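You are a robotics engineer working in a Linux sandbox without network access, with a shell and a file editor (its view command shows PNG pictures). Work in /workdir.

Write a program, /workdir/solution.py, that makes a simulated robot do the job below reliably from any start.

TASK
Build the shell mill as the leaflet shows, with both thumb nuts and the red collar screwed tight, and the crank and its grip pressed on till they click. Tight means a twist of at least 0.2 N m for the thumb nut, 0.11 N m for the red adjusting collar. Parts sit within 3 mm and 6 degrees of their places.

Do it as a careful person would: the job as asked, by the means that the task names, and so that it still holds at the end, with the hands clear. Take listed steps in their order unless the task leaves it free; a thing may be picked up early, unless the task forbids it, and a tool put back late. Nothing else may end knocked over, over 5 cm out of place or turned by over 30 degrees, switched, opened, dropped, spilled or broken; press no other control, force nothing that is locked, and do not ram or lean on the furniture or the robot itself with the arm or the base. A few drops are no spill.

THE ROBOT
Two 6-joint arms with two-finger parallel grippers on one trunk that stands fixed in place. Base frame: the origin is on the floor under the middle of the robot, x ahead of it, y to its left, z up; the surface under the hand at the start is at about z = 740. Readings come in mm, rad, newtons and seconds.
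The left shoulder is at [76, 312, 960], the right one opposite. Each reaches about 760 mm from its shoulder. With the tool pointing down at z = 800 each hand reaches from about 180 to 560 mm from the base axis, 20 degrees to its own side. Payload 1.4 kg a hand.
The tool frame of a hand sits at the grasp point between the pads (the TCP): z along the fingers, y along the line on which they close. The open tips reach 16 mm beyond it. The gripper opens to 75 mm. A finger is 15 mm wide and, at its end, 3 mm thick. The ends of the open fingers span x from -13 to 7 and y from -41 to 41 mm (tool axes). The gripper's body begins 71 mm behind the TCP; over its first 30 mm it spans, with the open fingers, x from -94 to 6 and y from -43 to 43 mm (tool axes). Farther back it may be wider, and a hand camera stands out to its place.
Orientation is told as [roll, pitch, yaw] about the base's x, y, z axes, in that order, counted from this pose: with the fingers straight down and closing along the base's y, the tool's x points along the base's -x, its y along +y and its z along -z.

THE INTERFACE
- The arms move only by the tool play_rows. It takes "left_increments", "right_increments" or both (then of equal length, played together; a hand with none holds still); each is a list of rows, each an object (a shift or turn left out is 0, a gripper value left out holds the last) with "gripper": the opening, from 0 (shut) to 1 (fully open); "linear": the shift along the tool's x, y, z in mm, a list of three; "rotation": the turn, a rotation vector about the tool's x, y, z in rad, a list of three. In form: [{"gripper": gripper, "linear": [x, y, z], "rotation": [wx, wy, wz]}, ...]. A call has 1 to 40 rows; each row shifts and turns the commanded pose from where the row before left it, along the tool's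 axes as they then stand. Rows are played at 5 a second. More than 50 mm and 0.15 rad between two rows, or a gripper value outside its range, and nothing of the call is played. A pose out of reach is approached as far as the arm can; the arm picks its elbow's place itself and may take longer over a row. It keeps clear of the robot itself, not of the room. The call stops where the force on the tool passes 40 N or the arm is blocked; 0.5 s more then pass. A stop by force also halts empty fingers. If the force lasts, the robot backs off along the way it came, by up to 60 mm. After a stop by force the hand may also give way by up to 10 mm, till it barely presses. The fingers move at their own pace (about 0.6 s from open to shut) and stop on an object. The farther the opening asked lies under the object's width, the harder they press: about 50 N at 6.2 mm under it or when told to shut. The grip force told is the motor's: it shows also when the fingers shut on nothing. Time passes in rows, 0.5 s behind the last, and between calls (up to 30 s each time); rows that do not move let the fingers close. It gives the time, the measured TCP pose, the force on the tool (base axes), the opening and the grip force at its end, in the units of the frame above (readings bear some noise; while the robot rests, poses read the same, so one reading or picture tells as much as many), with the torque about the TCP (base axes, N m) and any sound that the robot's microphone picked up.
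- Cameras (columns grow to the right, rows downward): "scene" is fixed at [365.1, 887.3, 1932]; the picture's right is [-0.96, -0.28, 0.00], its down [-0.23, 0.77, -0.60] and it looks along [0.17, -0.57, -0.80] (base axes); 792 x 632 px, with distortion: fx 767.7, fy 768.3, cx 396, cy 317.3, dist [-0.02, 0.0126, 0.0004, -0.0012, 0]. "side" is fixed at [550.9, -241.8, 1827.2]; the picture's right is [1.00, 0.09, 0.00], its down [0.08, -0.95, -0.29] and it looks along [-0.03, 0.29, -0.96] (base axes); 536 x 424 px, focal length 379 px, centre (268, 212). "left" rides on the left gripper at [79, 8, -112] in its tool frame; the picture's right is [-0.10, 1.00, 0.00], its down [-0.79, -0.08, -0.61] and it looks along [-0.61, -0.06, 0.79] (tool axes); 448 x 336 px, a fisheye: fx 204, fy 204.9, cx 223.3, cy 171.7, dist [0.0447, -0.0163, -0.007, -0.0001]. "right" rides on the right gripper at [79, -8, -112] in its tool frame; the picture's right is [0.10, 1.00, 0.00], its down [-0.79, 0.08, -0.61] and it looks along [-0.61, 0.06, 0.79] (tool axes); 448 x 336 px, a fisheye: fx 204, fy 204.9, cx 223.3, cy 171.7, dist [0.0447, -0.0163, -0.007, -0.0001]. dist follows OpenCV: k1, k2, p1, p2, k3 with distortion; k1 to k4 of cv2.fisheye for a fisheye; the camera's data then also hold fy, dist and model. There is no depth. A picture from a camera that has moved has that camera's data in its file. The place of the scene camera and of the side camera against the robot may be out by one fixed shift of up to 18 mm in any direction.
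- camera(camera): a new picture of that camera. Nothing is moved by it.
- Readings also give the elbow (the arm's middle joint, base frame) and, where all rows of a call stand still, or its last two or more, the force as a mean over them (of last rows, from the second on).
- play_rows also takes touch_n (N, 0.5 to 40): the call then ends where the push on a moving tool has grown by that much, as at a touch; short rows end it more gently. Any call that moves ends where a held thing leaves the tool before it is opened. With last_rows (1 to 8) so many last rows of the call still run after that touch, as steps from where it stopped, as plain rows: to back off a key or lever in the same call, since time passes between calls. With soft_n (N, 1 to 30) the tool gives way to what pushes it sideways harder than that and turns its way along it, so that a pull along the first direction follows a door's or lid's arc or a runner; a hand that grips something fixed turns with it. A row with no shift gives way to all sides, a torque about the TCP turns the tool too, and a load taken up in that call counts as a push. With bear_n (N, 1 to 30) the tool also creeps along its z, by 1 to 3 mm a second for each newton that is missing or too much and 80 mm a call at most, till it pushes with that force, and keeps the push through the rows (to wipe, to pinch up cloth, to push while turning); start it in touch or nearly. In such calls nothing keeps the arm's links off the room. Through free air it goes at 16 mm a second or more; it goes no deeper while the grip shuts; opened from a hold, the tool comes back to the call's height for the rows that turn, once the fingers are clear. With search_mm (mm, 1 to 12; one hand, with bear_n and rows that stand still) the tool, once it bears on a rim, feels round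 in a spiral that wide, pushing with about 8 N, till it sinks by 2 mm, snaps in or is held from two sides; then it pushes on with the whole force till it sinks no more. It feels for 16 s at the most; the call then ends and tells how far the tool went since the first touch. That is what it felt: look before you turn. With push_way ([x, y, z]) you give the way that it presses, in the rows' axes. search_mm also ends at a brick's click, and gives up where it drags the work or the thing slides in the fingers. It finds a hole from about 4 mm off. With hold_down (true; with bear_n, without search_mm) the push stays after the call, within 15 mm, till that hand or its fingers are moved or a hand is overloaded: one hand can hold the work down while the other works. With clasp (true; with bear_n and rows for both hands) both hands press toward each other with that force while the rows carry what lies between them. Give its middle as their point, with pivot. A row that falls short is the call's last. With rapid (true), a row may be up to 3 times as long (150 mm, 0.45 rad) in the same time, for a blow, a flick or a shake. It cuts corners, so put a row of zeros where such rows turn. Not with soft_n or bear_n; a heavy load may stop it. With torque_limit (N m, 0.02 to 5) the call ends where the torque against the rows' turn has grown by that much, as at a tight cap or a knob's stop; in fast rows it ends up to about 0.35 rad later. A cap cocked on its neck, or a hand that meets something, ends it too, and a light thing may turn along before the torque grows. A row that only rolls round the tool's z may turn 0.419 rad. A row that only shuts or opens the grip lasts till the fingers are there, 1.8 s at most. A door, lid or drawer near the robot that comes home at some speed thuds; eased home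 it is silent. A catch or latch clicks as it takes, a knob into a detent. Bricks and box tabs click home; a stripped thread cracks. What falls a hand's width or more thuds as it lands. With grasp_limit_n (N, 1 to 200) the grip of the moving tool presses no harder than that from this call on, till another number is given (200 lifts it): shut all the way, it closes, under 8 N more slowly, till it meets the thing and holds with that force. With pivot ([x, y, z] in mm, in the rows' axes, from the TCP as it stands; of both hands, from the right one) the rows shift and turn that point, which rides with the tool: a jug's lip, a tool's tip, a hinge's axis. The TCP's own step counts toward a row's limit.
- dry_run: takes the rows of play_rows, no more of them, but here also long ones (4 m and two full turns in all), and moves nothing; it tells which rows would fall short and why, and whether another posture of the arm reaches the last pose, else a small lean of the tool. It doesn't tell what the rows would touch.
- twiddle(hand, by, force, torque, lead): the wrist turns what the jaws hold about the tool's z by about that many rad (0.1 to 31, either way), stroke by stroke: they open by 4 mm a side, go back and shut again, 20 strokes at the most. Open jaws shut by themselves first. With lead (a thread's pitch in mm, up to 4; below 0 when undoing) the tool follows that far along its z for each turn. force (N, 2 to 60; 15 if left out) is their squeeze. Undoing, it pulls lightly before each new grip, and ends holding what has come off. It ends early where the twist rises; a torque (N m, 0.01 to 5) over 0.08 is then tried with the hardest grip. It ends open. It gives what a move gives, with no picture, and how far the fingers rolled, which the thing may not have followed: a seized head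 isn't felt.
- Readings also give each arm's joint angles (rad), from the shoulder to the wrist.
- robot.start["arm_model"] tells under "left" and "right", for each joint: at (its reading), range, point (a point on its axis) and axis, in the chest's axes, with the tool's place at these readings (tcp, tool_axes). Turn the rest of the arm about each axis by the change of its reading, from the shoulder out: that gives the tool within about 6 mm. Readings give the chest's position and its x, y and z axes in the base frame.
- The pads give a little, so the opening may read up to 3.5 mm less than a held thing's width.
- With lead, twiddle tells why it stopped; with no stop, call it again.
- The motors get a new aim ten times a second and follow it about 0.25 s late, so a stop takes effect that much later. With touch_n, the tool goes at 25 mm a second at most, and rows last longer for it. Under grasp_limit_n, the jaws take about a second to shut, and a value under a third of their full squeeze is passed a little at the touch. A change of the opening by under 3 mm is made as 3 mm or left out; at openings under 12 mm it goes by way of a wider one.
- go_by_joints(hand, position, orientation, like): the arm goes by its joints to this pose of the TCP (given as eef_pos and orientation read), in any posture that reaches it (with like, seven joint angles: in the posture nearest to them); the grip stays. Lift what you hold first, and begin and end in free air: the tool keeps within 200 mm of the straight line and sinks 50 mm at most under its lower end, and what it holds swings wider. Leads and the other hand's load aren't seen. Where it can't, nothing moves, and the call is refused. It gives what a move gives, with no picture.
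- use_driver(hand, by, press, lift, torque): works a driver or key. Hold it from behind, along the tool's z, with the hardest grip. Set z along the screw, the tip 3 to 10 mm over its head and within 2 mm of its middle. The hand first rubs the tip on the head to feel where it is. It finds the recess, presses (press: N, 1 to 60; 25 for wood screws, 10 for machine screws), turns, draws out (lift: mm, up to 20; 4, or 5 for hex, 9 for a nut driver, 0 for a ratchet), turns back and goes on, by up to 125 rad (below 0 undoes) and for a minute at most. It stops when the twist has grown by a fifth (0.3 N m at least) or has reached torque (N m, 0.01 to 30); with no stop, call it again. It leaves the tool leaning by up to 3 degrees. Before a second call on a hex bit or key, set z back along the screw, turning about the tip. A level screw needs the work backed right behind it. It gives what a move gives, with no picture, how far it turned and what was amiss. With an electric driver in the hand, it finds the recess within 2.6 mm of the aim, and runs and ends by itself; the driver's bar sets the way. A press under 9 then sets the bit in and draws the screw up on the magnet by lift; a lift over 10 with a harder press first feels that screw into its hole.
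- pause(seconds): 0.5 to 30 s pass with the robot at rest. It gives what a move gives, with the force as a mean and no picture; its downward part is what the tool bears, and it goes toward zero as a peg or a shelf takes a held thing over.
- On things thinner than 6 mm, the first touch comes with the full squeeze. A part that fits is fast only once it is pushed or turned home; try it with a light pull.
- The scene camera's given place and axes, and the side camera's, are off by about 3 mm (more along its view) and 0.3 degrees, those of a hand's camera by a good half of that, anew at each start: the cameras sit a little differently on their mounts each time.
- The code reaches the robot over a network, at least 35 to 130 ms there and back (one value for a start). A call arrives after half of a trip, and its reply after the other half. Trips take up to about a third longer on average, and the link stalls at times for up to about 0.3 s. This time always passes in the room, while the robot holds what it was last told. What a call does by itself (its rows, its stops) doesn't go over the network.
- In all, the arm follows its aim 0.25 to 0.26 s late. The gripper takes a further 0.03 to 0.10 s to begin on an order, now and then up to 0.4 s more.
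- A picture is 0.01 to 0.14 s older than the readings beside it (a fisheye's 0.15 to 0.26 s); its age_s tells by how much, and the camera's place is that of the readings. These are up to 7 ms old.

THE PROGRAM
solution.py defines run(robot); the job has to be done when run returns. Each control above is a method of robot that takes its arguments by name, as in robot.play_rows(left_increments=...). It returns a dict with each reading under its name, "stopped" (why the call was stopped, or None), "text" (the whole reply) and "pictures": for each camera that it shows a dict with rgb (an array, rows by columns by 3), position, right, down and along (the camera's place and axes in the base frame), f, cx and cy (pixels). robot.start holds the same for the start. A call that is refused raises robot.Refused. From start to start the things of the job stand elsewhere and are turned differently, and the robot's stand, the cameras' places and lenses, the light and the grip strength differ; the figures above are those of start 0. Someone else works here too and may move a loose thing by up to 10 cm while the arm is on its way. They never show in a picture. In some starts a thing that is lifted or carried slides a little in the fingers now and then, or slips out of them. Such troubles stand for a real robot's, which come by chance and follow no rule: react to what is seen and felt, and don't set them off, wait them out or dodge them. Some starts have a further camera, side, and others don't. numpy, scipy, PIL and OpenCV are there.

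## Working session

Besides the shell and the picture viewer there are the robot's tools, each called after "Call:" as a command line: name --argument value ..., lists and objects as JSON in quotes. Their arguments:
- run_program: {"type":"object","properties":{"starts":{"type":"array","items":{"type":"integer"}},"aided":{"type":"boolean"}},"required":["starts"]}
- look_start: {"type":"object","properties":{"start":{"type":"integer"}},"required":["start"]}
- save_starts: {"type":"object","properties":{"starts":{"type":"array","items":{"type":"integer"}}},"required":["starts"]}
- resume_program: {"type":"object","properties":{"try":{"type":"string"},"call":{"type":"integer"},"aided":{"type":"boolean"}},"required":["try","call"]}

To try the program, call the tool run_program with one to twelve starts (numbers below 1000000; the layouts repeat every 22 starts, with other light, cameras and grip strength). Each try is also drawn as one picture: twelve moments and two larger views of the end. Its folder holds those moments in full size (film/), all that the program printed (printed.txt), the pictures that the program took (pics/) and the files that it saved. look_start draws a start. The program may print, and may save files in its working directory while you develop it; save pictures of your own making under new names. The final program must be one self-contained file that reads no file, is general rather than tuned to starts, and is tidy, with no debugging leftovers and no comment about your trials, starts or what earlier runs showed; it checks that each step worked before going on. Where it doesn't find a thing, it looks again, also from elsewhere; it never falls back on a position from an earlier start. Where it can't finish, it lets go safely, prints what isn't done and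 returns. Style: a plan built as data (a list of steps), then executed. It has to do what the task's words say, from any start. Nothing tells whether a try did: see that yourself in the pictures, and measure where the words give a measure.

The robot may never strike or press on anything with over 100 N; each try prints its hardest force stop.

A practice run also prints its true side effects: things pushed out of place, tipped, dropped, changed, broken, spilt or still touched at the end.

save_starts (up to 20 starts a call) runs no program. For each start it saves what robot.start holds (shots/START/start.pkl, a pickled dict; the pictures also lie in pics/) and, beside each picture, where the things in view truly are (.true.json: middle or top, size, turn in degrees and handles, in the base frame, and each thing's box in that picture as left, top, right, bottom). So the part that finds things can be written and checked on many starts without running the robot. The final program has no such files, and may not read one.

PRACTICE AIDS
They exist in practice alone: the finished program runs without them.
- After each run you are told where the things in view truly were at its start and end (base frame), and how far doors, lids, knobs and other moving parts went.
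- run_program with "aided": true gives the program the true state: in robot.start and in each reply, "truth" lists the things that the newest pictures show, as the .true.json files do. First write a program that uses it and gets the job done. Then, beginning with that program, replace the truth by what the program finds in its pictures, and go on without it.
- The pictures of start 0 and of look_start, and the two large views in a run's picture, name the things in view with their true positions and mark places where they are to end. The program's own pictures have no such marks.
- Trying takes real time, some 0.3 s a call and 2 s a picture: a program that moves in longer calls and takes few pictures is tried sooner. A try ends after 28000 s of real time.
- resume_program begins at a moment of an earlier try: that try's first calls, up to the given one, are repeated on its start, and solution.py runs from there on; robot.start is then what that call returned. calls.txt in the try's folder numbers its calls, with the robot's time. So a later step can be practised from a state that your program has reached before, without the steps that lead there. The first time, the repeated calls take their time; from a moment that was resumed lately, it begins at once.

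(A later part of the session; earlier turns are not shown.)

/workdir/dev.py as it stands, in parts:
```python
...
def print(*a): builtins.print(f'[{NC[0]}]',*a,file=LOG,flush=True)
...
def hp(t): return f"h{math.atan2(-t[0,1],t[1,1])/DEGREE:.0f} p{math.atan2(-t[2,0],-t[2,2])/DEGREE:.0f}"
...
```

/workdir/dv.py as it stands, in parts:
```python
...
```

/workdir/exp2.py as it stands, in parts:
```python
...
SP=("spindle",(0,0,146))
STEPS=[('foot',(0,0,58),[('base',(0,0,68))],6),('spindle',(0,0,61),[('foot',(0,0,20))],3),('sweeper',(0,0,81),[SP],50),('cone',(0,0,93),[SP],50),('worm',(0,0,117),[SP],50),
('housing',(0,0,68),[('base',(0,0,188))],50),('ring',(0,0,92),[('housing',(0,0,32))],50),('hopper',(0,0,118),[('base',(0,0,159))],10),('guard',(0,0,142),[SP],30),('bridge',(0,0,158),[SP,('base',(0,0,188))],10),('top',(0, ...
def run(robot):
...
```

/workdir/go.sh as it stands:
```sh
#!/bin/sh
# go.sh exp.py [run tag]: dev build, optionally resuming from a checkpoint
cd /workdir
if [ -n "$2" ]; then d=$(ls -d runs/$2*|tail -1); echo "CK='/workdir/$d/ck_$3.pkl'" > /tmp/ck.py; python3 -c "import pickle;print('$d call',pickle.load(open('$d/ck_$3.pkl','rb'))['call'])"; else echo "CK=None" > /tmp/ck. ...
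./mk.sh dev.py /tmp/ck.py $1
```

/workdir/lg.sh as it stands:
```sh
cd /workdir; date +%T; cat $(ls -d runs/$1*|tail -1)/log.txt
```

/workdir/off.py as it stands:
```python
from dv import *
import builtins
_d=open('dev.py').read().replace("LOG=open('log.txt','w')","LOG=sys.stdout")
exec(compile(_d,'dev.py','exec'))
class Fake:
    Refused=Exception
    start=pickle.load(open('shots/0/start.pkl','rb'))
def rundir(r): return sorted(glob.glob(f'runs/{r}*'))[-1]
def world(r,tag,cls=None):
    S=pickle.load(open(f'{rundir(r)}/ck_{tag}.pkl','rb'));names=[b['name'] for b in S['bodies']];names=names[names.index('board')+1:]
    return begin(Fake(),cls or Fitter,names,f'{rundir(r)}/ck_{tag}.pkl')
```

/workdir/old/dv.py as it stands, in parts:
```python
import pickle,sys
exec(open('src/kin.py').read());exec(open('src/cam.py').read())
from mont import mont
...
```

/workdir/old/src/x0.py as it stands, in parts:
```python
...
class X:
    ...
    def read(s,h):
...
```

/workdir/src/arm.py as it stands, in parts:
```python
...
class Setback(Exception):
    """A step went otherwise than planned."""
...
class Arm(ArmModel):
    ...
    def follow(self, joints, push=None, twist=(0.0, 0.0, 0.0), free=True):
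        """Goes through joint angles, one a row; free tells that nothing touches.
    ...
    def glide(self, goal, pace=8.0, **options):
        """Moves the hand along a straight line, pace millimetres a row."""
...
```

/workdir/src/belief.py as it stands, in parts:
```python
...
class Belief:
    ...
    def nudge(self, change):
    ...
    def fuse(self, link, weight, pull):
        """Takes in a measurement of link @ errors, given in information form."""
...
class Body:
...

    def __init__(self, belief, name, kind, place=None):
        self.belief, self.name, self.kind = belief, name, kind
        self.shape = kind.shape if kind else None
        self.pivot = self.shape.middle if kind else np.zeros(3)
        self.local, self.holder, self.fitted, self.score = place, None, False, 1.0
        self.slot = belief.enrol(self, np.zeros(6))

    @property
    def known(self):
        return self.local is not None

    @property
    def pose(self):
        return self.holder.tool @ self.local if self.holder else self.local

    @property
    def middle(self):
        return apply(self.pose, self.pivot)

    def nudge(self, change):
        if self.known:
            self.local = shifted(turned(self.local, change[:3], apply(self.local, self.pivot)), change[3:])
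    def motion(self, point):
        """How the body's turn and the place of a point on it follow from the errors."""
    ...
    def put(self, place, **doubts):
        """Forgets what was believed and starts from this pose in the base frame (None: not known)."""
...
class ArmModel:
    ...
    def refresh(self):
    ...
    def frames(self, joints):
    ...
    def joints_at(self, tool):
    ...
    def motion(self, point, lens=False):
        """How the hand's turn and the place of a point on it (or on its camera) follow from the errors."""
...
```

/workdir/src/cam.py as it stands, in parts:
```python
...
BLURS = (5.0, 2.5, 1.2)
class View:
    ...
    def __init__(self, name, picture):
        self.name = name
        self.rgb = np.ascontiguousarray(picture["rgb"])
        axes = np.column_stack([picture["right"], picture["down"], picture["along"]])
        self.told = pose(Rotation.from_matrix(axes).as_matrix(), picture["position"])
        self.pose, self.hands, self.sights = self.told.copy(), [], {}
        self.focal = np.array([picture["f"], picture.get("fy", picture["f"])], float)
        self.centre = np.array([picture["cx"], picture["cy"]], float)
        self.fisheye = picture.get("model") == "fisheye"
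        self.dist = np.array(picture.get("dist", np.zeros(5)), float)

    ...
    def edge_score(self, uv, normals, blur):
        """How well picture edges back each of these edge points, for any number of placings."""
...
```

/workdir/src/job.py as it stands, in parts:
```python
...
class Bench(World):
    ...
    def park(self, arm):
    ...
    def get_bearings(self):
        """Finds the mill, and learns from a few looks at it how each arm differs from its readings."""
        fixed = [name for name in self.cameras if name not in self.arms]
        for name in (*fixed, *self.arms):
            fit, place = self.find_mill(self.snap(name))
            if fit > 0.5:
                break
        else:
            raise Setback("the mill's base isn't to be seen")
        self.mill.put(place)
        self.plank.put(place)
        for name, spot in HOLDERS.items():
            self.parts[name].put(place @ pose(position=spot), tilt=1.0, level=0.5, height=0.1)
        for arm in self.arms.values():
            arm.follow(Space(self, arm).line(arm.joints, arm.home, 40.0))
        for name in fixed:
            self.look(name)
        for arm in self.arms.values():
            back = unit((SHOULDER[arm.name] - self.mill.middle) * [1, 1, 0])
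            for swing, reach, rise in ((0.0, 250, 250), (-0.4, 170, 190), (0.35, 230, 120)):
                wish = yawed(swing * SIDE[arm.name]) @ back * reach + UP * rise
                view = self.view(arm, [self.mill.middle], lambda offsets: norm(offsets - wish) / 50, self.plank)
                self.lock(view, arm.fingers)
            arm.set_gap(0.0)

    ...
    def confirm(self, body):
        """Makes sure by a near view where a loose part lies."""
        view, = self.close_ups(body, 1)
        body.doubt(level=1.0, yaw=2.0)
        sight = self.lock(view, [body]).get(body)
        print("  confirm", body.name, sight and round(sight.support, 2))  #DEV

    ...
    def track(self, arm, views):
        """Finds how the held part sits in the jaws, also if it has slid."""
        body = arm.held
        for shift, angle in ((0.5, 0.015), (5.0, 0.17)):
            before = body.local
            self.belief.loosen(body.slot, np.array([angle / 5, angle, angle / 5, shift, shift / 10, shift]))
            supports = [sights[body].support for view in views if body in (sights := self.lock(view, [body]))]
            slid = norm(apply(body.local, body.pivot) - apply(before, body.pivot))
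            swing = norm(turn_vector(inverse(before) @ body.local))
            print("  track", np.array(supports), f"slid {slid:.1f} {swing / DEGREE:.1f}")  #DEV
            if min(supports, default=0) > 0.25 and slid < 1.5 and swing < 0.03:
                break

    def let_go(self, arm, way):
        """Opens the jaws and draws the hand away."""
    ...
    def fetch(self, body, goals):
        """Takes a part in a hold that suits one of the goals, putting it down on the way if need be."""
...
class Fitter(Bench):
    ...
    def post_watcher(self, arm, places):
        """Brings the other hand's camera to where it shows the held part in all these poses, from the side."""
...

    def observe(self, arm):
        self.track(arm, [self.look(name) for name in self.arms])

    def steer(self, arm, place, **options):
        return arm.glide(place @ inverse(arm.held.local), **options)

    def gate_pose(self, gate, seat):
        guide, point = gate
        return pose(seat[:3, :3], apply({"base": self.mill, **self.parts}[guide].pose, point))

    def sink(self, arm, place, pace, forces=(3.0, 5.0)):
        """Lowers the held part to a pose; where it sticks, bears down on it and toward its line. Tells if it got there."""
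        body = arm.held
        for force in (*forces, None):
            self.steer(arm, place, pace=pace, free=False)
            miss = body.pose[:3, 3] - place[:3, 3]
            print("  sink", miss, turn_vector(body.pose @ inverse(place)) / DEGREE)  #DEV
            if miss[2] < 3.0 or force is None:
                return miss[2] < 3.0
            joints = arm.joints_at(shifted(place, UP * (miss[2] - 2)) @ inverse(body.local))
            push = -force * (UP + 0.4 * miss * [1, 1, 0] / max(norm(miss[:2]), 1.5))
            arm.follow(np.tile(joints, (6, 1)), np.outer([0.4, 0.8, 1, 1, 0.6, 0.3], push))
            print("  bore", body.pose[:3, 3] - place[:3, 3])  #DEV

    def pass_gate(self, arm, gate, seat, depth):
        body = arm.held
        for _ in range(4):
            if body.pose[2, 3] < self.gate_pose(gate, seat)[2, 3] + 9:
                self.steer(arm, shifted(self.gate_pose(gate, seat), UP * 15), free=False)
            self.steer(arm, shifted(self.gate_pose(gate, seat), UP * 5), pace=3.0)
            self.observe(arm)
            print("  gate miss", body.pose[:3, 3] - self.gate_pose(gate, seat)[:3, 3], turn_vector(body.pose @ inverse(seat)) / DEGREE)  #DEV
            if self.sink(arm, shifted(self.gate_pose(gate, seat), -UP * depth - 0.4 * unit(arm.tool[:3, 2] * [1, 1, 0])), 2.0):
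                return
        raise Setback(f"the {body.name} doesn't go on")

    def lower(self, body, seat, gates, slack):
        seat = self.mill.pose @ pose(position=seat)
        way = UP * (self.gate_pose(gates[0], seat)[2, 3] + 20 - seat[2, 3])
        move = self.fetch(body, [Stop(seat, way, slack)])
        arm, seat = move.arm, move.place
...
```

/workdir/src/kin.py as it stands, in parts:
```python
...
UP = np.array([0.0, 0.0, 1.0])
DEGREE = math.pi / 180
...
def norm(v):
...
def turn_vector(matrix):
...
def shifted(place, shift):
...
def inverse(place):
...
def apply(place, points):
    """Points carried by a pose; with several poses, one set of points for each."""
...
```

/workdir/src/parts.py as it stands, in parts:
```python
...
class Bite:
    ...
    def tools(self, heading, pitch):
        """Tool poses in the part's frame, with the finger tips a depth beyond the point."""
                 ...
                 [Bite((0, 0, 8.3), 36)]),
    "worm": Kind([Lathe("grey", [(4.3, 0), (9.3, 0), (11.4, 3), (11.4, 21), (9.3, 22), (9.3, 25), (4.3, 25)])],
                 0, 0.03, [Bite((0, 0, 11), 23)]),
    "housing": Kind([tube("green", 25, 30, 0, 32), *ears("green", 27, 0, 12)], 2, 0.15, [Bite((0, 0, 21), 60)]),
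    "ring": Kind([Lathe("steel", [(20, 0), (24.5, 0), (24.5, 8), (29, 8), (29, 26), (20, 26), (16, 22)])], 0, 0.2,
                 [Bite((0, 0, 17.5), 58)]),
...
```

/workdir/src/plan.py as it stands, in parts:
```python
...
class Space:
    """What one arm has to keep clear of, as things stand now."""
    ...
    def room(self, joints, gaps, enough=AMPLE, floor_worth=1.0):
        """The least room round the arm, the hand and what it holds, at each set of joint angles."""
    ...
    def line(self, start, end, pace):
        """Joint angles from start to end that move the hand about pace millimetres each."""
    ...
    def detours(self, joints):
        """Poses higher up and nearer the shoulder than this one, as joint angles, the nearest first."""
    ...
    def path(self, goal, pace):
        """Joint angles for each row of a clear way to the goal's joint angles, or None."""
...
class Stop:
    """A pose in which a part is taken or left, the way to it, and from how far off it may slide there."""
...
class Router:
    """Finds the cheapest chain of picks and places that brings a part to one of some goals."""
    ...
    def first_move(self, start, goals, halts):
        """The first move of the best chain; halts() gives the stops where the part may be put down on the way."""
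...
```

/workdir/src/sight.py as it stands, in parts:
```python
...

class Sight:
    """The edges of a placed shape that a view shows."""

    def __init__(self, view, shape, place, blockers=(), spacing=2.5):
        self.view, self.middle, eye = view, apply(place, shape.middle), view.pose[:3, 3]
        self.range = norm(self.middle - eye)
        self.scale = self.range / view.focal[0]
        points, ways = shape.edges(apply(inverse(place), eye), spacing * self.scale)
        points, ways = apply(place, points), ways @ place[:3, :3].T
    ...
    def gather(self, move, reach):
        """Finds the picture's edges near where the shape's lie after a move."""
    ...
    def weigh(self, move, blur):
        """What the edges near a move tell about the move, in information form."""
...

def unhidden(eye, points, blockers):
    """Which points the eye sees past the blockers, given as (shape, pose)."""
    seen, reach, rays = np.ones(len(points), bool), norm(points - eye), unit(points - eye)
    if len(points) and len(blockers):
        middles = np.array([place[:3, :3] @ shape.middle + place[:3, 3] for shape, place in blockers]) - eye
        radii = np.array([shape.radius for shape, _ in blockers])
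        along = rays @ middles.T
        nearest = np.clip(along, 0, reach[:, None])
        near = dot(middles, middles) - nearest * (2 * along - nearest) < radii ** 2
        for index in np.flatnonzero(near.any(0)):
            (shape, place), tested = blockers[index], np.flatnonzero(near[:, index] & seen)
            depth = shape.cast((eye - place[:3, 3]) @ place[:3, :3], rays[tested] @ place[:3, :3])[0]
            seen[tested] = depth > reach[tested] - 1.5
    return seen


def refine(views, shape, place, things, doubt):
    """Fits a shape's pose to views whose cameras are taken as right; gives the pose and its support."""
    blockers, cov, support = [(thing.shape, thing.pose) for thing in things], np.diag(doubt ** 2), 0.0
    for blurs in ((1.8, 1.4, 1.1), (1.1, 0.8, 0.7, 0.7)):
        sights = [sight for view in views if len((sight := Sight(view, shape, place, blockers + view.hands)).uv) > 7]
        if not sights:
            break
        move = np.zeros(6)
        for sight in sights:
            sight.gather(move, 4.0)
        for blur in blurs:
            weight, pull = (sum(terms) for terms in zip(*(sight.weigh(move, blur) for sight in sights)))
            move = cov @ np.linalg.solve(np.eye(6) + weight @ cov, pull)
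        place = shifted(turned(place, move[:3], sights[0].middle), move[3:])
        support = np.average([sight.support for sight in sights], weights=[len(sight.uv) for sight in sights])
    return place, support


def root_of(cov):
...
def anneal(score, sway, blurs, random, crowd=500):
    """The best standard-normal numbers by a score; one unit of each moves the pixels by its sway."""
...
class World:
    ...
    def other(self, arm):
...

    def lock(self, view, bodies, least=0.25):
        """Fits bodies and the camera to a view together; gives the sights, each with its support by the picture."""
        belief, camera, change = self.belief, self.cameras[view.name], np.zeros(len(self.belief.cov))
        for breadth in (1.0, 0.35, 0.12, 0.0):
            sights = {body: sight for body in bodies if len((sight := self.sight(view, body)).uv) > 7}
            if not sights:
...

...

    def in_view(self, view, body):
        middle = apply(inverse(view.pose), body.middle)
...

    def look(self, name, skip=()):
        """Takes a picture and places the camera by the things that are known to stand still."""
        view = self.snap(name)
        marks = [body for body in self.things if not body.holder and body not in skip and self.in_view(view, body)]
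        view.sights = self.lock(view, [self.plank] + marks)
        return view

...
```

View /workdir/v/a.jpg

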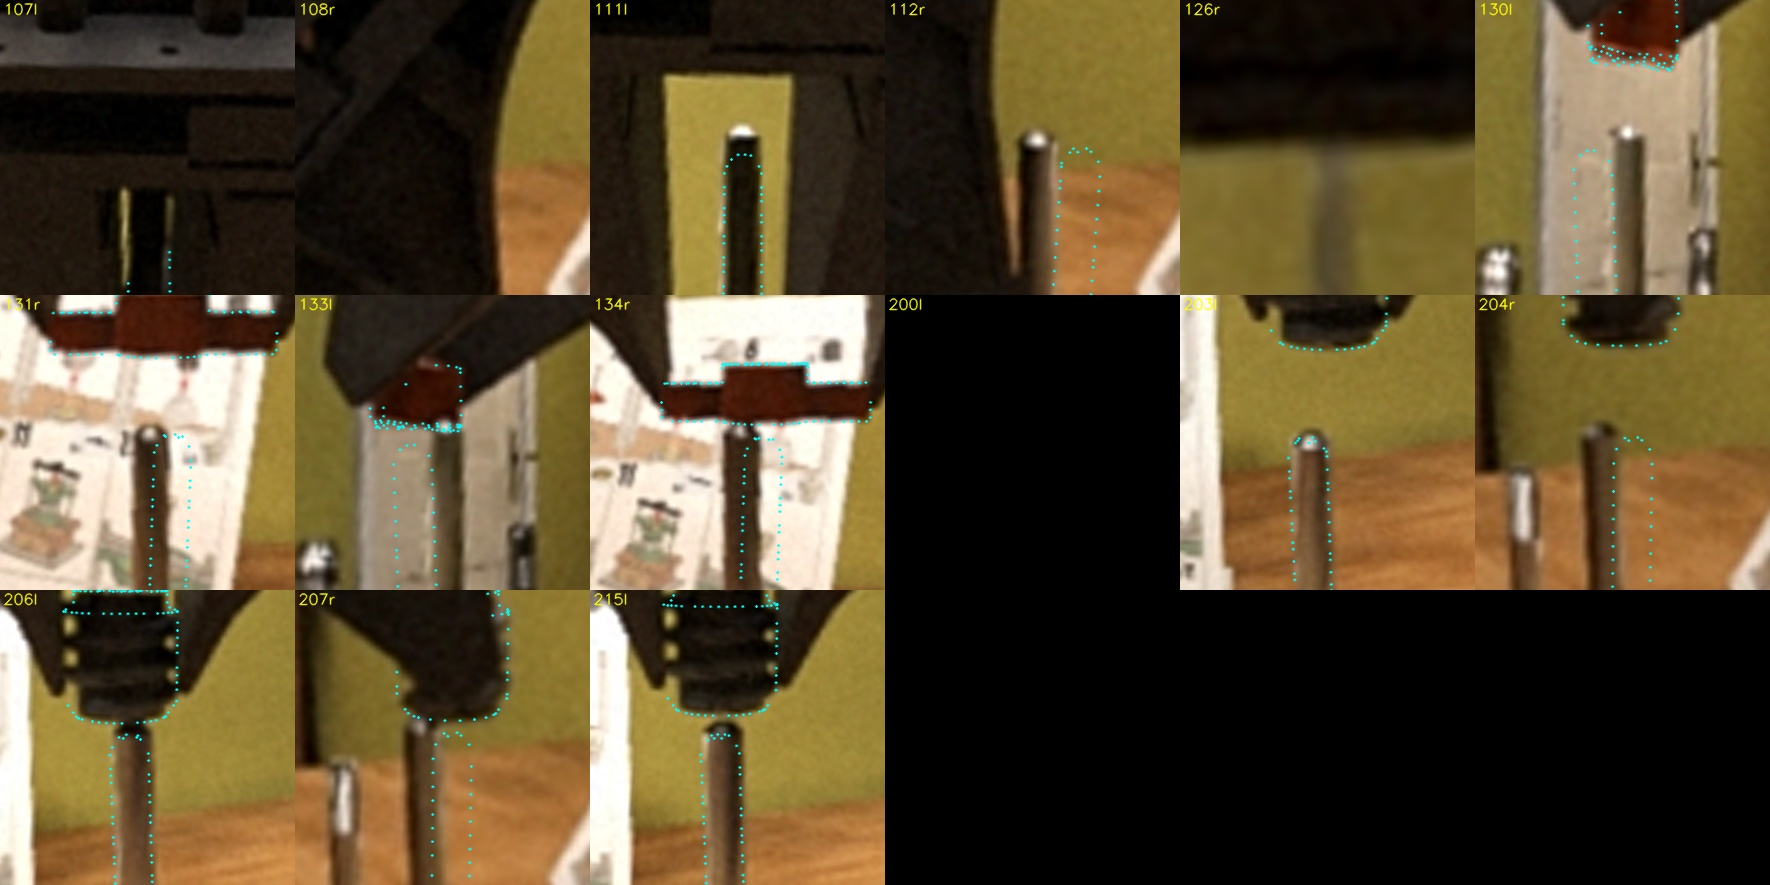

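```bash
cd /workdir && cp -r src old/src_018 && python3 - <<'E'
import re
s=open('src/sight.py').read()
a=s.index('    def lock(self');b=s.index('    def in_view')
s=s[:a]+'''    def lock(self, views, bodies):
        """Fits bodies and cameras to the newest views together; gives how well the pictures support each body."""
        belief, change = self.belief, np.zeros(len(self.belief.cov))
        for breadth in (1.0, 0.35, 0.12, 0.0):
            owners = {sight: body for view in views for body in bodies if len((sight := self.sight(view, body)).uv) > 7}
            if not owners:
                belief.nudge(-change)
                return dict.fromkeys(bodies, 0.0)
            link = np.vstack([body.motion(sight.middle) - self.cameras[sight.view.name].motion(sight.middle, lens=True)
                              for sight, body in owners.items()])
            cov = link @ belief.cov @ link.T
            move, travel = self.rough_move(list(owners), root_of(cov) * breadth)
            if travel < 3.0:
                break
            step = belief.cov @ link.T @ np.linalg.solve(cov + 1e-9 * np.diag(np.diag(cov) + 1e-6), move)
            belief.nudge(step)
            change += step
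        belief.nudge(-change)
        made = link @ change
        for sight, own in zip(owners, move.reshape(-1, 6)):
            sight.gather(own, 4.0)
        for blur in (1.5, 1.1, 0.8, 0.6, 0.6):
            weights, pulls = zip(*(sight.weigh(own, blur) for sight, own in zip(owners, move.reshape(-1, 6))))
            trusted = np.repeat([sight.support > SUPPORTED for sight in owners], 6)
            weight = block_diag(*weights) * trusted
            pull = np.concatenate(pulls) * trusted + weight @ made
            move = cov @ np.linalg.solve(np.eye(len(cov)) + weight @ cov, pull) - made
        belief.fuse(link, weight, pull)
        for view in views:
            view.pose = self.cameras[view.name].camera
        return {body: support_by([sight for sight in owners if owners[sight] is body]) for body in bodies}

    def rough_move(self, sights, root):
        """Searches the moves that the doubts allow; gives the best one and how many pixels it spans."""
        stride = 1 + sum(len(sight.uv) for sight in sights) // 300
        marks = [(sight.view, sight.uv[::stride], sight.normals[::stride], sight.flow[::stride] @ own)
                 for sight, own in zip(sights, np.split(root, len(sights)))]
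        across = np.vstack([np.einsum("ni,nij->nj", normals, flow) for _, _, normals, flow in marks])
        _, sway, ways = np.linalg.svd(across / math.sqrt(len(across)), full_matrices=False)
        if sway[0] < 0.8:
            return np.zeros(len(root)), 0.0
        sway, ways = sway[sway > 0.3][:7], ways[sway > 0.3][:7]
        marks = [(view, np.float32(uv), normals, np.float32(flow @ ways.T).reshape(-1, len(sway)).T)
                 for view, uv, normals, flow in marks]

        def score(draws, blur):
            return sum(view.edge_score(uv + (draws @ flow).reshape(len(draws), -1, 2), normals, blur).sum(1)
                       for view, uv, normals, flow in marks) / len(across)

        best = anneal(score, sway, [b for b in np.repeat(BLURS, 2) if b < 1.6 * sway[0]], self.random)
        return root @ (best @ ways), norm(best * sway)

'''+s[b:]
s=s.replace('''        marks = [body for body in self.things if not body.holder and body not in skip and self.in_view(view, body)]
        view.sights = self.lock(view, [self.plank] + marks)
''','''        marks = [body for body in self.things if body.still and body not in skip and self.in_view(view, body)]
        view.supports = self.lock([view], [self.plank] + marks)
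''')
s=s.replace('''        support = np.average([sight.support for sight in sights], weights=[len(sight.uv) for sight in sights])
''','''        support = support_by(sights)
''')
s=s.replace('''def unhidden(''','''def support_by(sights):
    return sum(sight.support * len(sight.uv) for sight in sights) / max(sum(len(sight.uv) for sight in sights), 1)


def unhidden(''')
s=s.replace('''class Sight:''','''SUPPORTED = 0.25


class Sight:''')
open('src/sight.py','w').write(s)
s=open('src/cam.py').read().replace('self.sights = self.told','self.supports = self.told');open('src/cam.py','w').write(s)
s=open('src/belief.py').read()
s=s.replace('''    @property
    def pose(self):
        return self.holder''','''    @property
    def still(self):
        return not self.holder and not self.fitted

    @property
    def pose(self):
        return self.holder''');open('src/belief.py','w').write(s)
s=open('src/job.py').read()
s=s.replace('self.lock(view, arm.fingers)','self.lock([view], arm.fingers)')
s=s.replace('''        sight = self.lock(view, [body]).get(body)
        print("  confirm", body.name, sight and round(sight.support, 2))  #DEV''','''        support = self.lock([view], [body])[body]
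        print("  confirm", body.name, round(support, 2))  #DEV''')
s=s.replace('''supports = [sights[body].support for view in views if body in (sights := self.lock(view, [body]))]''','support = self.lock(views, [body])[body]')
s=s.replace('np.array(supports), f"slid','f"{support:.2f} slid').replace('min(supports, default=0) > 0.25','support > SUPPORTED')
a=s.index('    def observe(self')
s=s[:a]+'''    def observe(self, arm):
        """Finds the held part and the lean of the loose spindle with both cameras."""
        views, spindle = [self.look(name) for name in self.arms], self.parts["spindle"]
        if arm.held:
            self.track(arm, views)
        if spindle.fitted:
            spindle.put(self.mill.pose @ pose(position=(0, 0, 62)), tilt=2.0, level=0.4, height=0.3)
            support = self.lock(views, [spindle])[spindle]
            print(f"  spindle {support:.2f}", apply(inverse(self.mill.pose) @ spindle.pose, (0, 0, 146)))  #DEV
        return views

    def steer(self, arm, place, **options):
        return arm.glide(place @ inverse(arm.held.local), **options)

    def gate_pose(self, gate, seat):
        guide, point = gate
        return pose(seat[:3, :3], apply({"base": self.mill, **self.parts}[guide].pose, point))

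    def sink(self, arm, place, pace, forces=(3.0, 5.0)):
        """Lowers the held part to a pose; where it sticks, bears down on it and toward its line. Tells if it got there."""
        body = arm.held
        for force in (*forces, None):
            self.steer(arm, place, pace=pace, free=False)
            miss = body.pose[:3, 3] - place[:3, 3]
            print("  sink", miss, turn_vector(body.pose @ inverse(place)) / DEGREE)  #DEV
            if miss[2] < 3.0 or force is None:
                return miss[2] < 3.0
            joints = arm.joints_at(shifted(place, UP * (miss[2] - 2)) @ inverse(body.local))
            push = -force * (UP + 0.4 * miss * [1, 1, 0] / max(norm(miss[:2]), 1.5))
            arm.follow(np.tile(joints, (6, 1)), np.outer([0.4, 0.8, 1, 1, 0.6, 0.3], push))
            print("  bore", body.pose[:3, 3] - place[:3, 3])  #DEV

    def pass_gate(self, arm, gate, seat, depth):
        body = arm.held
        for leeway in np.linspace(1.0, 2.0, 7):
            if body.pose[2, 3] < self.gate_pose(gate, seat)[2, 3] + 11:
                self.steer(arm, shifted(self.gate_pose(gate, seat), UP * 16), free=False)
            self.steer(arm, shifted(self.gate_pose(gate, seat), UP * 5), pace=3.0)
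            self.observe(arm)
            miss = body.pose[:3, 3] - self.gate_pose(gate, seat)[:3, 3]
            print("  gate miss", miss, turn_vector(body.pose @ inverse(seat)) / DEGREE)  #DEV
            if norm(miss[:2]) < leeway and self.sink(arm, shifted(self.gate_pose(gate, seat), -UP * depth), 2.0, (2.5,) * (gate[0] != "spindle")):
                return
        raise Setback(f"the {body.name} doesn't go on")

    def lower(self, body, seat, gates, slack):
        seat = self.mill.pose @ pose(position=seat)
        way = UP * (self.gate_pose(gates[0], seat)[2, 3] + 20 - seat[2, 3])
        move = self.fetch(body, [Stop(seat, way, slack)])
        arm, seat = move.arm, move.place
        self.travel(arm, [arm.joints_at(shifted(seat, way) @ inverse(body.local))])
        self.post_watcher(arm, shifted(seat, np.array([way - 12 * UP, way - 20 * UP, UP * move.short])))
        self.observe(arm)
        for gate in gates:
            self.pass_gate(arm, gate, seat, min(7.0, self.gate_pose(gate, seat)[2, 3] - seat[2, 3]))
        self.sink(arm, shifted(seat, UP * move.short), 5.0)
        print("  lowered", (inverse(self.mill.pose) @ body.pose)[:3, 3], "short", move.short)  #DEV
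        self.let_go(arm, -25 * arm.tool[:3, 2] + 5 * UP)
        body.put(seat, level=1.0, height=3.0, yaw=4.0, tilt=1.5)
        body.fitted = True
        support = self.lock(self.observe(arm), [body])[body]
        print("  seated", (inverse(self.mill.pose) @ body.pose)[:3, 3], turn_vector(body.pose @ inverse(seat)) / DEGREE, round(support, 2))  #DEV
        self.park(self.other(arm))
'''
open('src/job.py','w').write(s)
s=open('exp2.py').read().replace("(0,0,61)","(0,0,62)").replace("(0,0,81)","(0,0,82)").replace("(0,0,93)","(0,0,94)").replace("(0,0,117)","(0,0,118)")
open('exp2.py','w').write(s)
E
./go.sh exp2.py 018 sweeper
```

```text
runs/018_start0 call 113
```

Call:
resume_program --try "018_start0" --call 113 --aided true

```text
start 0: the program ran to its end; ended at 465 s after 188 calls; force stops 0; side effects: smill hopper is still touched; picture: runs/019_start0/film.png
truly, at the start (base frame, mm): meal drawer middle [550.0, -130.0, 771.0], turned -90.0 degrees; brass foot bush middle [332.0, -1.0, 759.0], turned -8.0 degrees; mill spindle middle [580.0, 195.0, 822.0], turned -90.0 degrees; orange sweeper middle [342.0, -148.0, 755.0], turned 129.0 degrees; cone burr middle [452.0, 273.0, 761.0], turned 81.0 degrees; feed worm middle [347.0, -246.0, 761.0], turned 78.0 degrees; burr housing middle [590.0, 310.0, 765.0], turned -90.0 degrees; ring burr middle [415.0, -260.0, 762.0], turned -90.0 degrees; green hopper middle [549.0, -320.0, 769.0], turned -5.0 degrees; finger guard middle [465.0, 354.0, 756.0], turned 121.0 degrees; mill bridge middle [619.0, 468.0, 759.0], turned -82.0 degrees; white top bush middle [543.0, 197.0, 760.0], turned 46.0 degrees; burr brush middle [540.0, 420.0, 794.0], turned -90.0 degrees; thumb nut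 middle [386.0, 66.0, 756.0], turned 133.0 degrees; thumb nut middle [351.0, 212.0, 756.0], turned 139.0 degrees; red adjusting collar middle [363.0, 410.0, 760.0], turned -59.0 degrees
truly, at the end (base frame, mm): meal drawer middle [550.0, -130.0, 771.0], turned -90.0 degrees; brass foot bush middle [555.0, 50.0, 817.0], turned 29.0 degrees; mill spindle middle [555.0, 50.0, 883.0], turned -105.0 degrees; orange sweeper middle [555.0, 50.0, 837.0], turned 86.0 degrees; cone burr middle [555.0, 50.0, 855.0], turned 72.0 degrees; feed worm middle [555.0, 50.0, 879.0], turned 113.0 degrees; burr housing middle [556.0, 50.0, 833.0], turned -90.0 degrees; ring burr middle [556.0, 50.0, 856.0], turned -45.0 degrees; green hopper middle [546.0, -320.0, 796.0], turned -5.0 degrees; finger guard middle [465.0, 354.0, 756.0], turned 121.0 degrees; mill bridge middle [619.0, 468.0, 759.0], turned -82.0 degrees; white top bush middle [543.0, 197.0, 760.0], turned 46.0 degrees; burr brush middle [540.0, 420.0, 794.0], turned -90.0 degrees; thumb nut middle [386.0, 66.0, 756.0], turned 133.0 degrees; thumb nut middle [351.0, 212.0, 756.0], turned 139.0 degrees; red adjusting collar middle [363.0, 410.0, 760.0], turned -59.0 degrees
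```

```bash
cd /workdir && ./lg.sh | grep -v "route\|grasp miss\|confirm" | cut -c1-150
```

```text
01:47:49
[113] CHECKPOINT sweeper t 175.1 cpu 1
[116]   move right (0, 0, 8.5) from [-214. -199.    6.] h39 p55 to [ 0.  0. 82.] h-0 p55 short 6.0 cpu 0.4
[123]   gap 42.7 44 49.9
[125]   track 0.41 slid 0.5 0.8
[130]   track 0.55 slid 0.9 1.4
[130]   spindle 0.58 [ -0.19  -1.17 207.99]
[133]   track 0.61 slid 0.3 0.6
[133]   spindle 0.58 [  0.13  -1.24 208.16]
[133]   gate miss [-0.81 -0.57  4.68] [-0.19  0.6  -0.13]
[134]   sink [1.08 0.84 3.57] [ 0.3  -0.23 -0.11]
[138]   track 0.61 slid 0.0 0.4
[138]   spindle 0.60 [  0.04  -0.76 208.11]
[138]   gate miss [ 1.   -0.71  5.52] [-0.14  0.13 -0.08]
[142]   track 0.59 slid 0.1 0.0
[142]   spindle 0.60 [  0.23  -0.94 208.07]
[142]   gate miss [ 0.28 -0.01  6.55] [ 0.03 -0.17 -0.12]
[143]   sink [ 0.55  0.32 -0.79] [ 0.24 -0.14 -0.06]
[144]   sink [-0.13  1.02  1.53] [0.11 0.09 0.05]
[144]   lowered [-0.13  1.02 89.53] short 6.0
[148]   spindle 0.60 [  1.02  -0.21 207.78]
[148]   seated [ 1.01 -0.24 82.09] [-0.04 -0.11  0.21] 0.51
[149] CHECKPOINT cone t 229.4 cpu 3
[152]   move left (0, 0, 8.3) from [-103.  223.   12.] h-4 p55 to [ 0.  0. 94.] h-10 p55 short 6.0 cpu 0.5
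[160]   gap 35.0 36 50.0
[162]   track 0.70 slid 0.3 0.2
[167]   track 0.66 slid 0.3 0.3
[167]   spindle 0.59 [  0.97   1.32 208.01]
[170]   track 0.67 slid 0.5 0.0
[170]   spindle 0.60 [  0.98   0.69 208.11]
[170]   gate miss [0.3  1.55 4.85] [ 0.13 -0.06 -0.25]
[174]   track 0.66 slid 0.2 0.2
[174]   spindle 0.60 [  0.9    0.32 208.01]
[174]   gate miss [0.36 0.66 4.22] [ 0.   -0.02 -0.03]
[175]   sink [-0.13  0.45  0.95] [-0.12 -0.28 -0.03]
[176]   sink [ 0.49 -0.24  0.55] [-0.14 -0.29 -0.14]
[176]   lowered [  0.49  -0.24 100.55] short 6.0
[180]   spindle 0.59 [  0.59  -0.19 207.88]
[180]   seated [-0.02 -0.04 94.34] [0.34 0.13 0.  ] 0.55
[181] CHECKPOINT worm t 279.2 cpu 4
[184]   move left (0, 0, 11) from [-209. -297.   13.] h-60 p50 to [  0.   0. 118.] h-0 p50 short 0.0 cpu 0.5
[194]   gap 22.4 23 50.0
[196]   track 0.36 slid 1.1 1.2
[200]   track 0.38 slid 0.9 0.8
[200]   spindle 0.62 [  0.81   0.47 208.05]
[203]   track 0.41 slid 0.6 0.8
[203]   spindle 0.62 [  0.8    0.63 208.03]
[203]   gate miss [ 0.35 -1.27  5.88] [ 0.04  0.47 -0.61]
[207]   track 0.43 slid 0.3 0.8
[207]   spindle 0.59 [  1.07   1.   207.95]
[207]   gate miss [ 0.1  -1.15  5.87] [ 0.02  0.22 -0.69]
[208]   sink [-0.21 -0.48 -1.6 ] [ 0.03  0.01 -0.33]
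[209]   sink [29.91 -4.04 66.22] [ -2.77 -10.45   2.16]
[210]   bore [ 4.25  0.21 60.69]
[211]   sink [ 3.64 -0.38  4.7 ] [-0.27 -0.86  0.08]
[212]   bore [ 2.49 -0.57  4.07]
[213]   sink [ 2.89 -0.88  3.8 ] [-0.24 -0.63  0.05]
[213]   lowered [  2.89  -0.88 121.8 ] short 0.0
[217]   spindle 0.56 [ -0.05  -0.31 207.72]
[217]   seated [  0.16  -0.34 117.66] [-0.03  0.28 -0.  ] 0.37
[218] CHECKPOINT housing t 339.9 cpu 6
[221]   move left (0, 0, 21) from [ 35. 261.  16.] h0 p55 to [ 0.  0. 68.] h0 p55 short 23.0 cpu 0.5
[228]   gap 59.5 60 49.8
[230]   track 0.63 slid 0.7 0.3
[234]   track 0.54 slid 0.3 0.2
[234]   spindle 0.56 [ -2.13   0.22 207.99]
[237]   track 0.52 slid 0.3 0.1
[237]   spindle 0.62 [ -2.26  -0.09 207.93]
[237]   gate miss [ 1.06 -0.29  5.11] [-0.15 -0.61 -0.09]
[241]   track 0.56 slid 0.1 0.1
[241]   spindle 0.59 [ -2.17   0.25 207.94]
[241]   gate miss [ 0.29 -1.02  3.86] [-0.17 -0.13 -0.29]
[242]   sink [ 0.12 -0.28  3.26] [-0.09 -0.12 -0.06]
[243]   bore [-0.59  0.73 -7.08]
[244]   sink [-0.57 -0.03 -1.85] [ 0.04  0.19 -0.08]
[245]   sink [0.04 0.71 1.26] [0.13 0.11 0.04]
[245]   lowered [ 0.04  0.71 92.26] short 23.0
[249]   spindle 0.56 [  1.19  -0.35 208.01]
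[249]   seated [ 0.37 -0.37 67.94] [ 0.09 -0.16 -0.01] 0.71
[250] CHECKPOINT ring t 387.3 cpu 8
[253]   move left (0, 0, 17.5) from [-140. -311.   13.] h-45 p55 to [ 0.  0. 92.] h0 p55 short 0.0 cpu 0.6
[261]   gap 57.7 58 50.2
[263]   track 0.47 slid 1.2 0.5
[267]   track 0.35 slid 0.3 0.6
[267]   spindle 0.62 [ -2.59  -0.   207.99]
[270]   track 0.35 slid 0.3 0.6
[270]   spindle 0.50 [ -1.56  -0.48 207.97]
[270]   gate miss [ 0.85 -1.18  6.38] [-0.41  0.27 -0.35]
[274]   track 0.29 slid 0.2 0.2
[274]   spindle 0.53 [ -1.68  -0.47 208.02]
[274]   gate miss [ 1.59 -0.53  5.74] [-0.16 -0.28 -0.02]
[278]   track 0.34 slid 0.2 0.5
[278]   spindle 0.55 [ -1.95  -0.3  207.99]
[278]   gate miss [-0.16  0.56  4.01] [ 0.03  0.51 -0.09]
[279]   sink [1.3  0.11 2.77] [-0.11 -0.35  0.31]
[280]   sink [ 1.64 -0.2   3.43] [-0.12 -0.27  0.19]
[281]   bore [ 1.56 -0.24  3.41]
[282]   sink [ 1.67 -0.11  3.06] [-0.12 -0.37  0.15]
[283]   bore [ 0.95 -0.26  3.69]
[284]   sink [ 1.76 -0.29  3.31] [-0.16 -0.35  0.22]
[284]   lowered [ 1.76 -0.29 95.31] short 0.0
[288]   spindle 0.54 [ -1.23  -0.36 208.02]
[288]   seated [ 1.35 -0.76 92.25] [-0.67  1.23  0.  ] 0.4
[289] CHECKPOINT hopper t 445.6 cpu 10
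[292]   move right (0, -58.0, 32) from [  -6. -371.   20.] h-15 p55 to [  0.  -0. 118.] h80 p55 short 0.0 cpu 0.1
[299]   gap 19.9 21 50.2
[301]   track 0.74 slid 0.4 0.4
[301] Traceback (most recent call last):
  File "solution.py", line 2044, in run
    checkpoint(w,n);FOCUS[0]=n;w.lower(w.parts[n],seat,gates,slack)
                               ~~~~~~~^^^^^^^^^^^^^^^^^^^^^^^^^^^^^
  File "solution.py", line 1957, in lower
    self.travel(arm, [arm.joints_at(shifted(seat, way) @ inverse(body.local))])
    ~~~~~~~~~~~^^^^^^^^^^^^^^^^^^^^^^^^^^^^^^^^^^^^^^^^^^^^^^^^^^^^^^^^^^^^^^^^
  File "solution.py", line 1699, in travel
    raise Setback(f"the {arm.name} arm finds no clear way")
<run_path>.Setback: the right arm finds no clear way
```

```bash
cd /workdir && python3 sh.py 019 199-200,266-267,287-288 38 440 2
```

```text
(no output)
```

View /workdir/v/a.jpg

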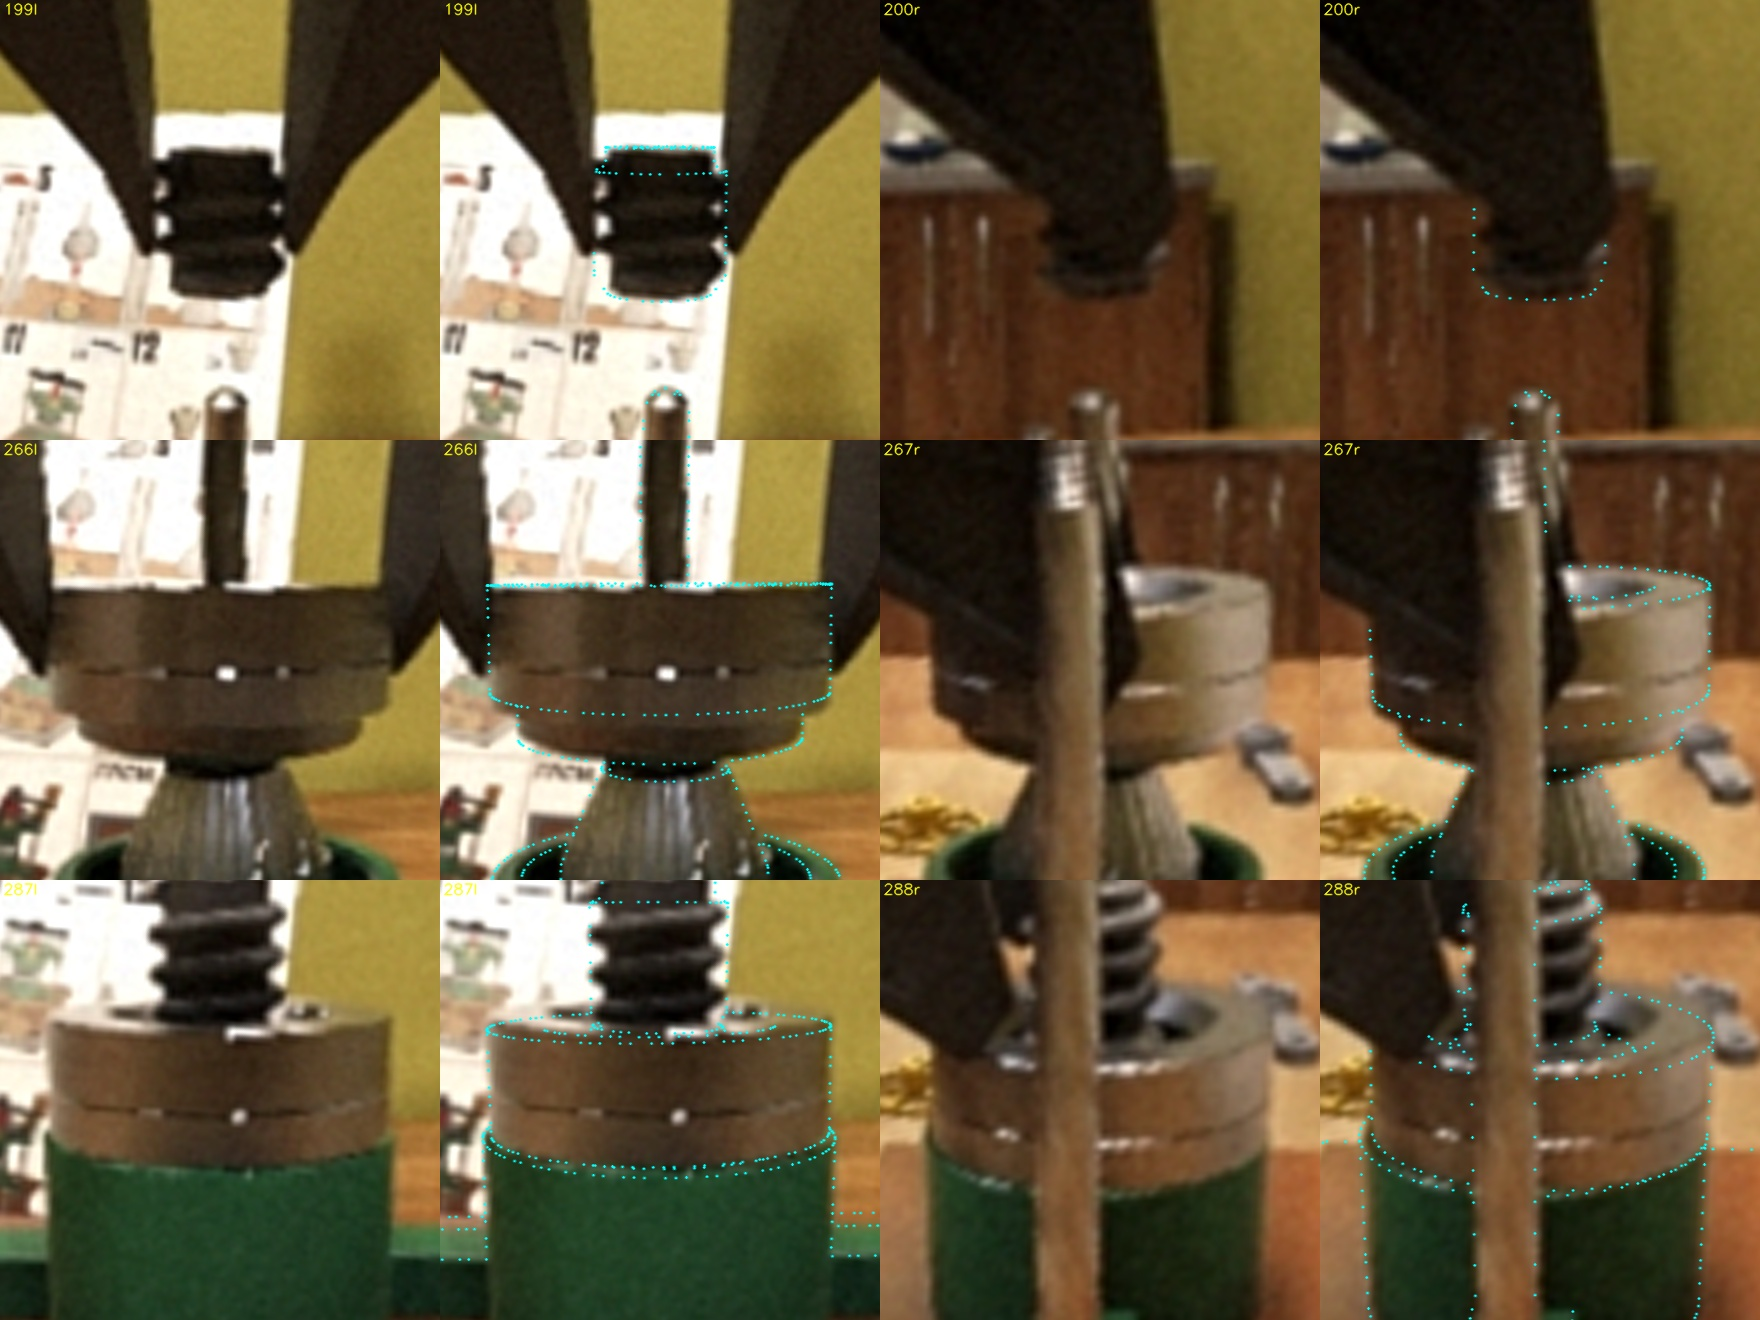

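```bash
cd /workdir && python3 - <<'E'
s=open('src/parts.py').read()
s=s.replace("[(4.3, 0), (9.3, 0), (11.4, 3), (11.4, 21), (9.3, 22), (9.3, 25), (4.3, 25)]","[(4.3, 0), (9, 0), (9, 2), (11.3, 4), (11.3, 20), (9, 22), (9, 24), (4.3, 24)]")
s=s.replace("[(20, 0), (24.5, 0), (24.5, 8), (29, 8), (29, 26), (20, 26), (16, 22)]","[(20, 0), (23.4, 0), (24.6, 6), (29, 6), (29, 26), (18, 26), (15, 20)]")
open('src/parts.py','w').write(s)
s=open('src/job.py').read().replace("(0, 0, 62)","(0, 0, 61.3)");open('src/job.py','w').write(s)
s=open('exp2.py').read().replace("(0,0,62)","(0,0,61)").replace("'ring',(0,0,92)","'ring',(0,0,94)").replace("'hopper',(0,0,118)","'hopper',(0,0,120)").replace("(0,0,158)","(0,0,160)").replace("(0,0,164)","(0,0,166)")
open('exp2.py','w').write(s)
E
cat > t4.py <<'E'
from off import *
w=world('019','hopper');b=w.parts['hopper']
seat=w.mill.pose@pose(position=(0,0,120));way=UP*59
R=Router(w,b);st=Stop(seat,way,10);m=R.first_move(Stop(b.pose,UP*35),[st],lambda:[])
for side in (0,1):
  c=R.costs[st][side]
  for i in np.argsort(c)[:14]:
    if c[i]<99: print(side,R.grasps.bites[i].point,hp(R.grasps.tools[i]),round(c[i],1),end=' | ')
  print()
E
python3 t4.py 2>&1 | tail -30 | sed 's/, end.*//' ; sed -i 's/def print(\*a): builtins.print(f.\[{NC\[0\]}\].,\*a,/def print(*a,**k): builtins.print(f"[{NC[0]}]",*a,**k,/' dev.py; python3 t4.py | sed 's/\[289\]//g'
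```

```text
  route hopper cost 4.3 n 1 checked 2
[289]   move right (0, -58.0, 32) from [  -6. -372.   20.] h-15 p55 to [  0.  -0. 120.] h80 p55 short 0.0 cpu 0.1
Traceback (most recent call last):
  File "/workdir/t4.py", line 8, in <module>
    if c[i]<99: print(side,R.grasps.bites[i].point,hp(R.grasps.tools[i]),round(c[i],1),end=' | ')
                ~~~~~^^^^^^^^^^^^^^^^^^^^^^^^^^^^^^^^^^^^^^^^^^^^^^^^^^^^^^^^^^^^^^^^^^^^^^^^^^^^
TypeError: print() got an unexpected keyword argument 'end'
  route hopper cost 4.3 n 1 checked 2
   move right (0, -58.0, 32) from [  -6. -372.   20.] h-15 p55 to [  0.  -0. 120.] h80 p55 short 0.0 cpu 0.1
 0 (0, 58.0, 32) h-80 p60 0.6 |  0 (0, 58.0, 32) h-80 p55 0.8 |  0 (0, 58.0, 32) h-80 p65 1.2 |  0 (0, 58.0, 32) h-70 p80 1.9 |  0 (0, 58.0, 32) h-80 p70 2.3 |  0 (0, 58.0, 32) h100 p-40 2.5 |  0 (0, 58.0, 32) h-70 p90 2.7 |  0 (0, 58.0, 32) h100 p-50 2.8 |  0 (0, 58.0, 32) h100 p-35 2.9 |  0 (0, 58.0, 32) h100 p-60 3.9 |  0 (0, 58.0, 32) h90 p-70 4.0 | 
 1 (0, -58.0, 32) h80 p55 0.2 |  1 (0, -58.0, 32) h70 p80 0.2 |  1 (0, -58.0, 32) h80 p60 0.3 |  1 (0, -58.0, 32) h80 p50 0.3 |  1 (0, -58.0, 32) h80 p65 0.3 |  1 (0, -58.0, 32) h80 p70 0.4 |  1 (0, -58.0, 32) h90 p60 0.5 |  1 (0, -58.0, 32) h90 p65 0.8 |  1 (0, -58.0, 32) h80 p80 1.0 |  1 (0, -58.0, 32) h70 p90 1.3 |  1 (0, -58.0, 32) h90 p70 1.5 |  1 (0, -58.0, 32) h80 p90 1.7 |  1 (0, -58.0, 32) h80 p45 1.8 |  1 (0, -58.0, 32) h90 p55 1.9 | 
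```

```bash
cd /workdir && cat > t4.py <<'E'
from off import *
w=world('019','hopper');b=w.parts['hopper']
seat=w.mill.pose@pose(position=(0,0,120));way=UP*59
R=Router(w,b);st=Stop(seat,way,10);m=R.first_move(Stop(b.pose,UP*35),[st],lambda:[])
a=m.arm;o=w.other(a);o.motors=o.home-o.error['offset'];o.refresh()
a.motors=a.joints_at(shifted(b.pose@m.grasp,UP*28))-a.error['offset'];a.refresh();a.gap=20;a.held=b;b.holder=a;b.local=inverse(m.grasp)
g=a.joints_at(shifted(m.place,way)@m.grasp);S=Space(w,a)
print(a.joints,g,S.room(np.array([a.joints,g]),20))
print(S.path(g,25) is None)
for j in (a.joints,g):
  print([ (a.frames(d)[2][:3,3]-a.frames(j)[2][:3,3]).round().tolist() for d in S.detours(j)])
  print([S.room(S.line(j,d,14),20).min().round() for d in S.detours(j)])
E
python3 t4.py
```

```text
  route hopper cost 4.3 n 1 checked 2
[289]   move right (0, -58.0, 32) from [  -6. -372.   20.] h-15 p55 to [  0.  -0. 120.] h80 p55 short 0.0 cpu 0.1
[289] [ 0.05  0.39  2.46 -0.6   1.83  0.18] [ 0.36  0.78  1.01  0.73  0.78 -0.76] [21.83 12.96]
[289] True
[289] [[0.0, 0.0, 0.0], [0.0, -0.0, 40.0], [-60.0, 2.0, -0.0], [0.0, 0.0, 90.0], [-70.0, 2.0, 50.0], [-20.0, 1.0, 150.0], [-90.0, 3.0, 110.0], [-140.0, 4.0, 40.0], [-30.0, 1.0, 215.0], [-110.0, 3.0, 190.0], [-90.0, 3.0, 250.0], [-190.0, 6.0, 130.0], [-190.0, 6.0, 250.0]]
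[289] [22.0, 25.0, 22.0, 25.0, 25.0, 25.0, 25.0, 10.0, 25.0, 25.0, 25.0, -40.0, 25.0]
[289] [[0.0, 0.0, 0.0], [0.0, 0.0, 40.0], [-52.0, -30.0, -0.0], [-61.0, -35.0, 50.0], [-78.0, -44.0, 110.0], [-122.0, -69.0, 40.0], [-165.0, -94.0, 130.0]]
[289] [13.0, 12.0, -2.0, -2.0, 2.0, -2.0, -2.0]
```

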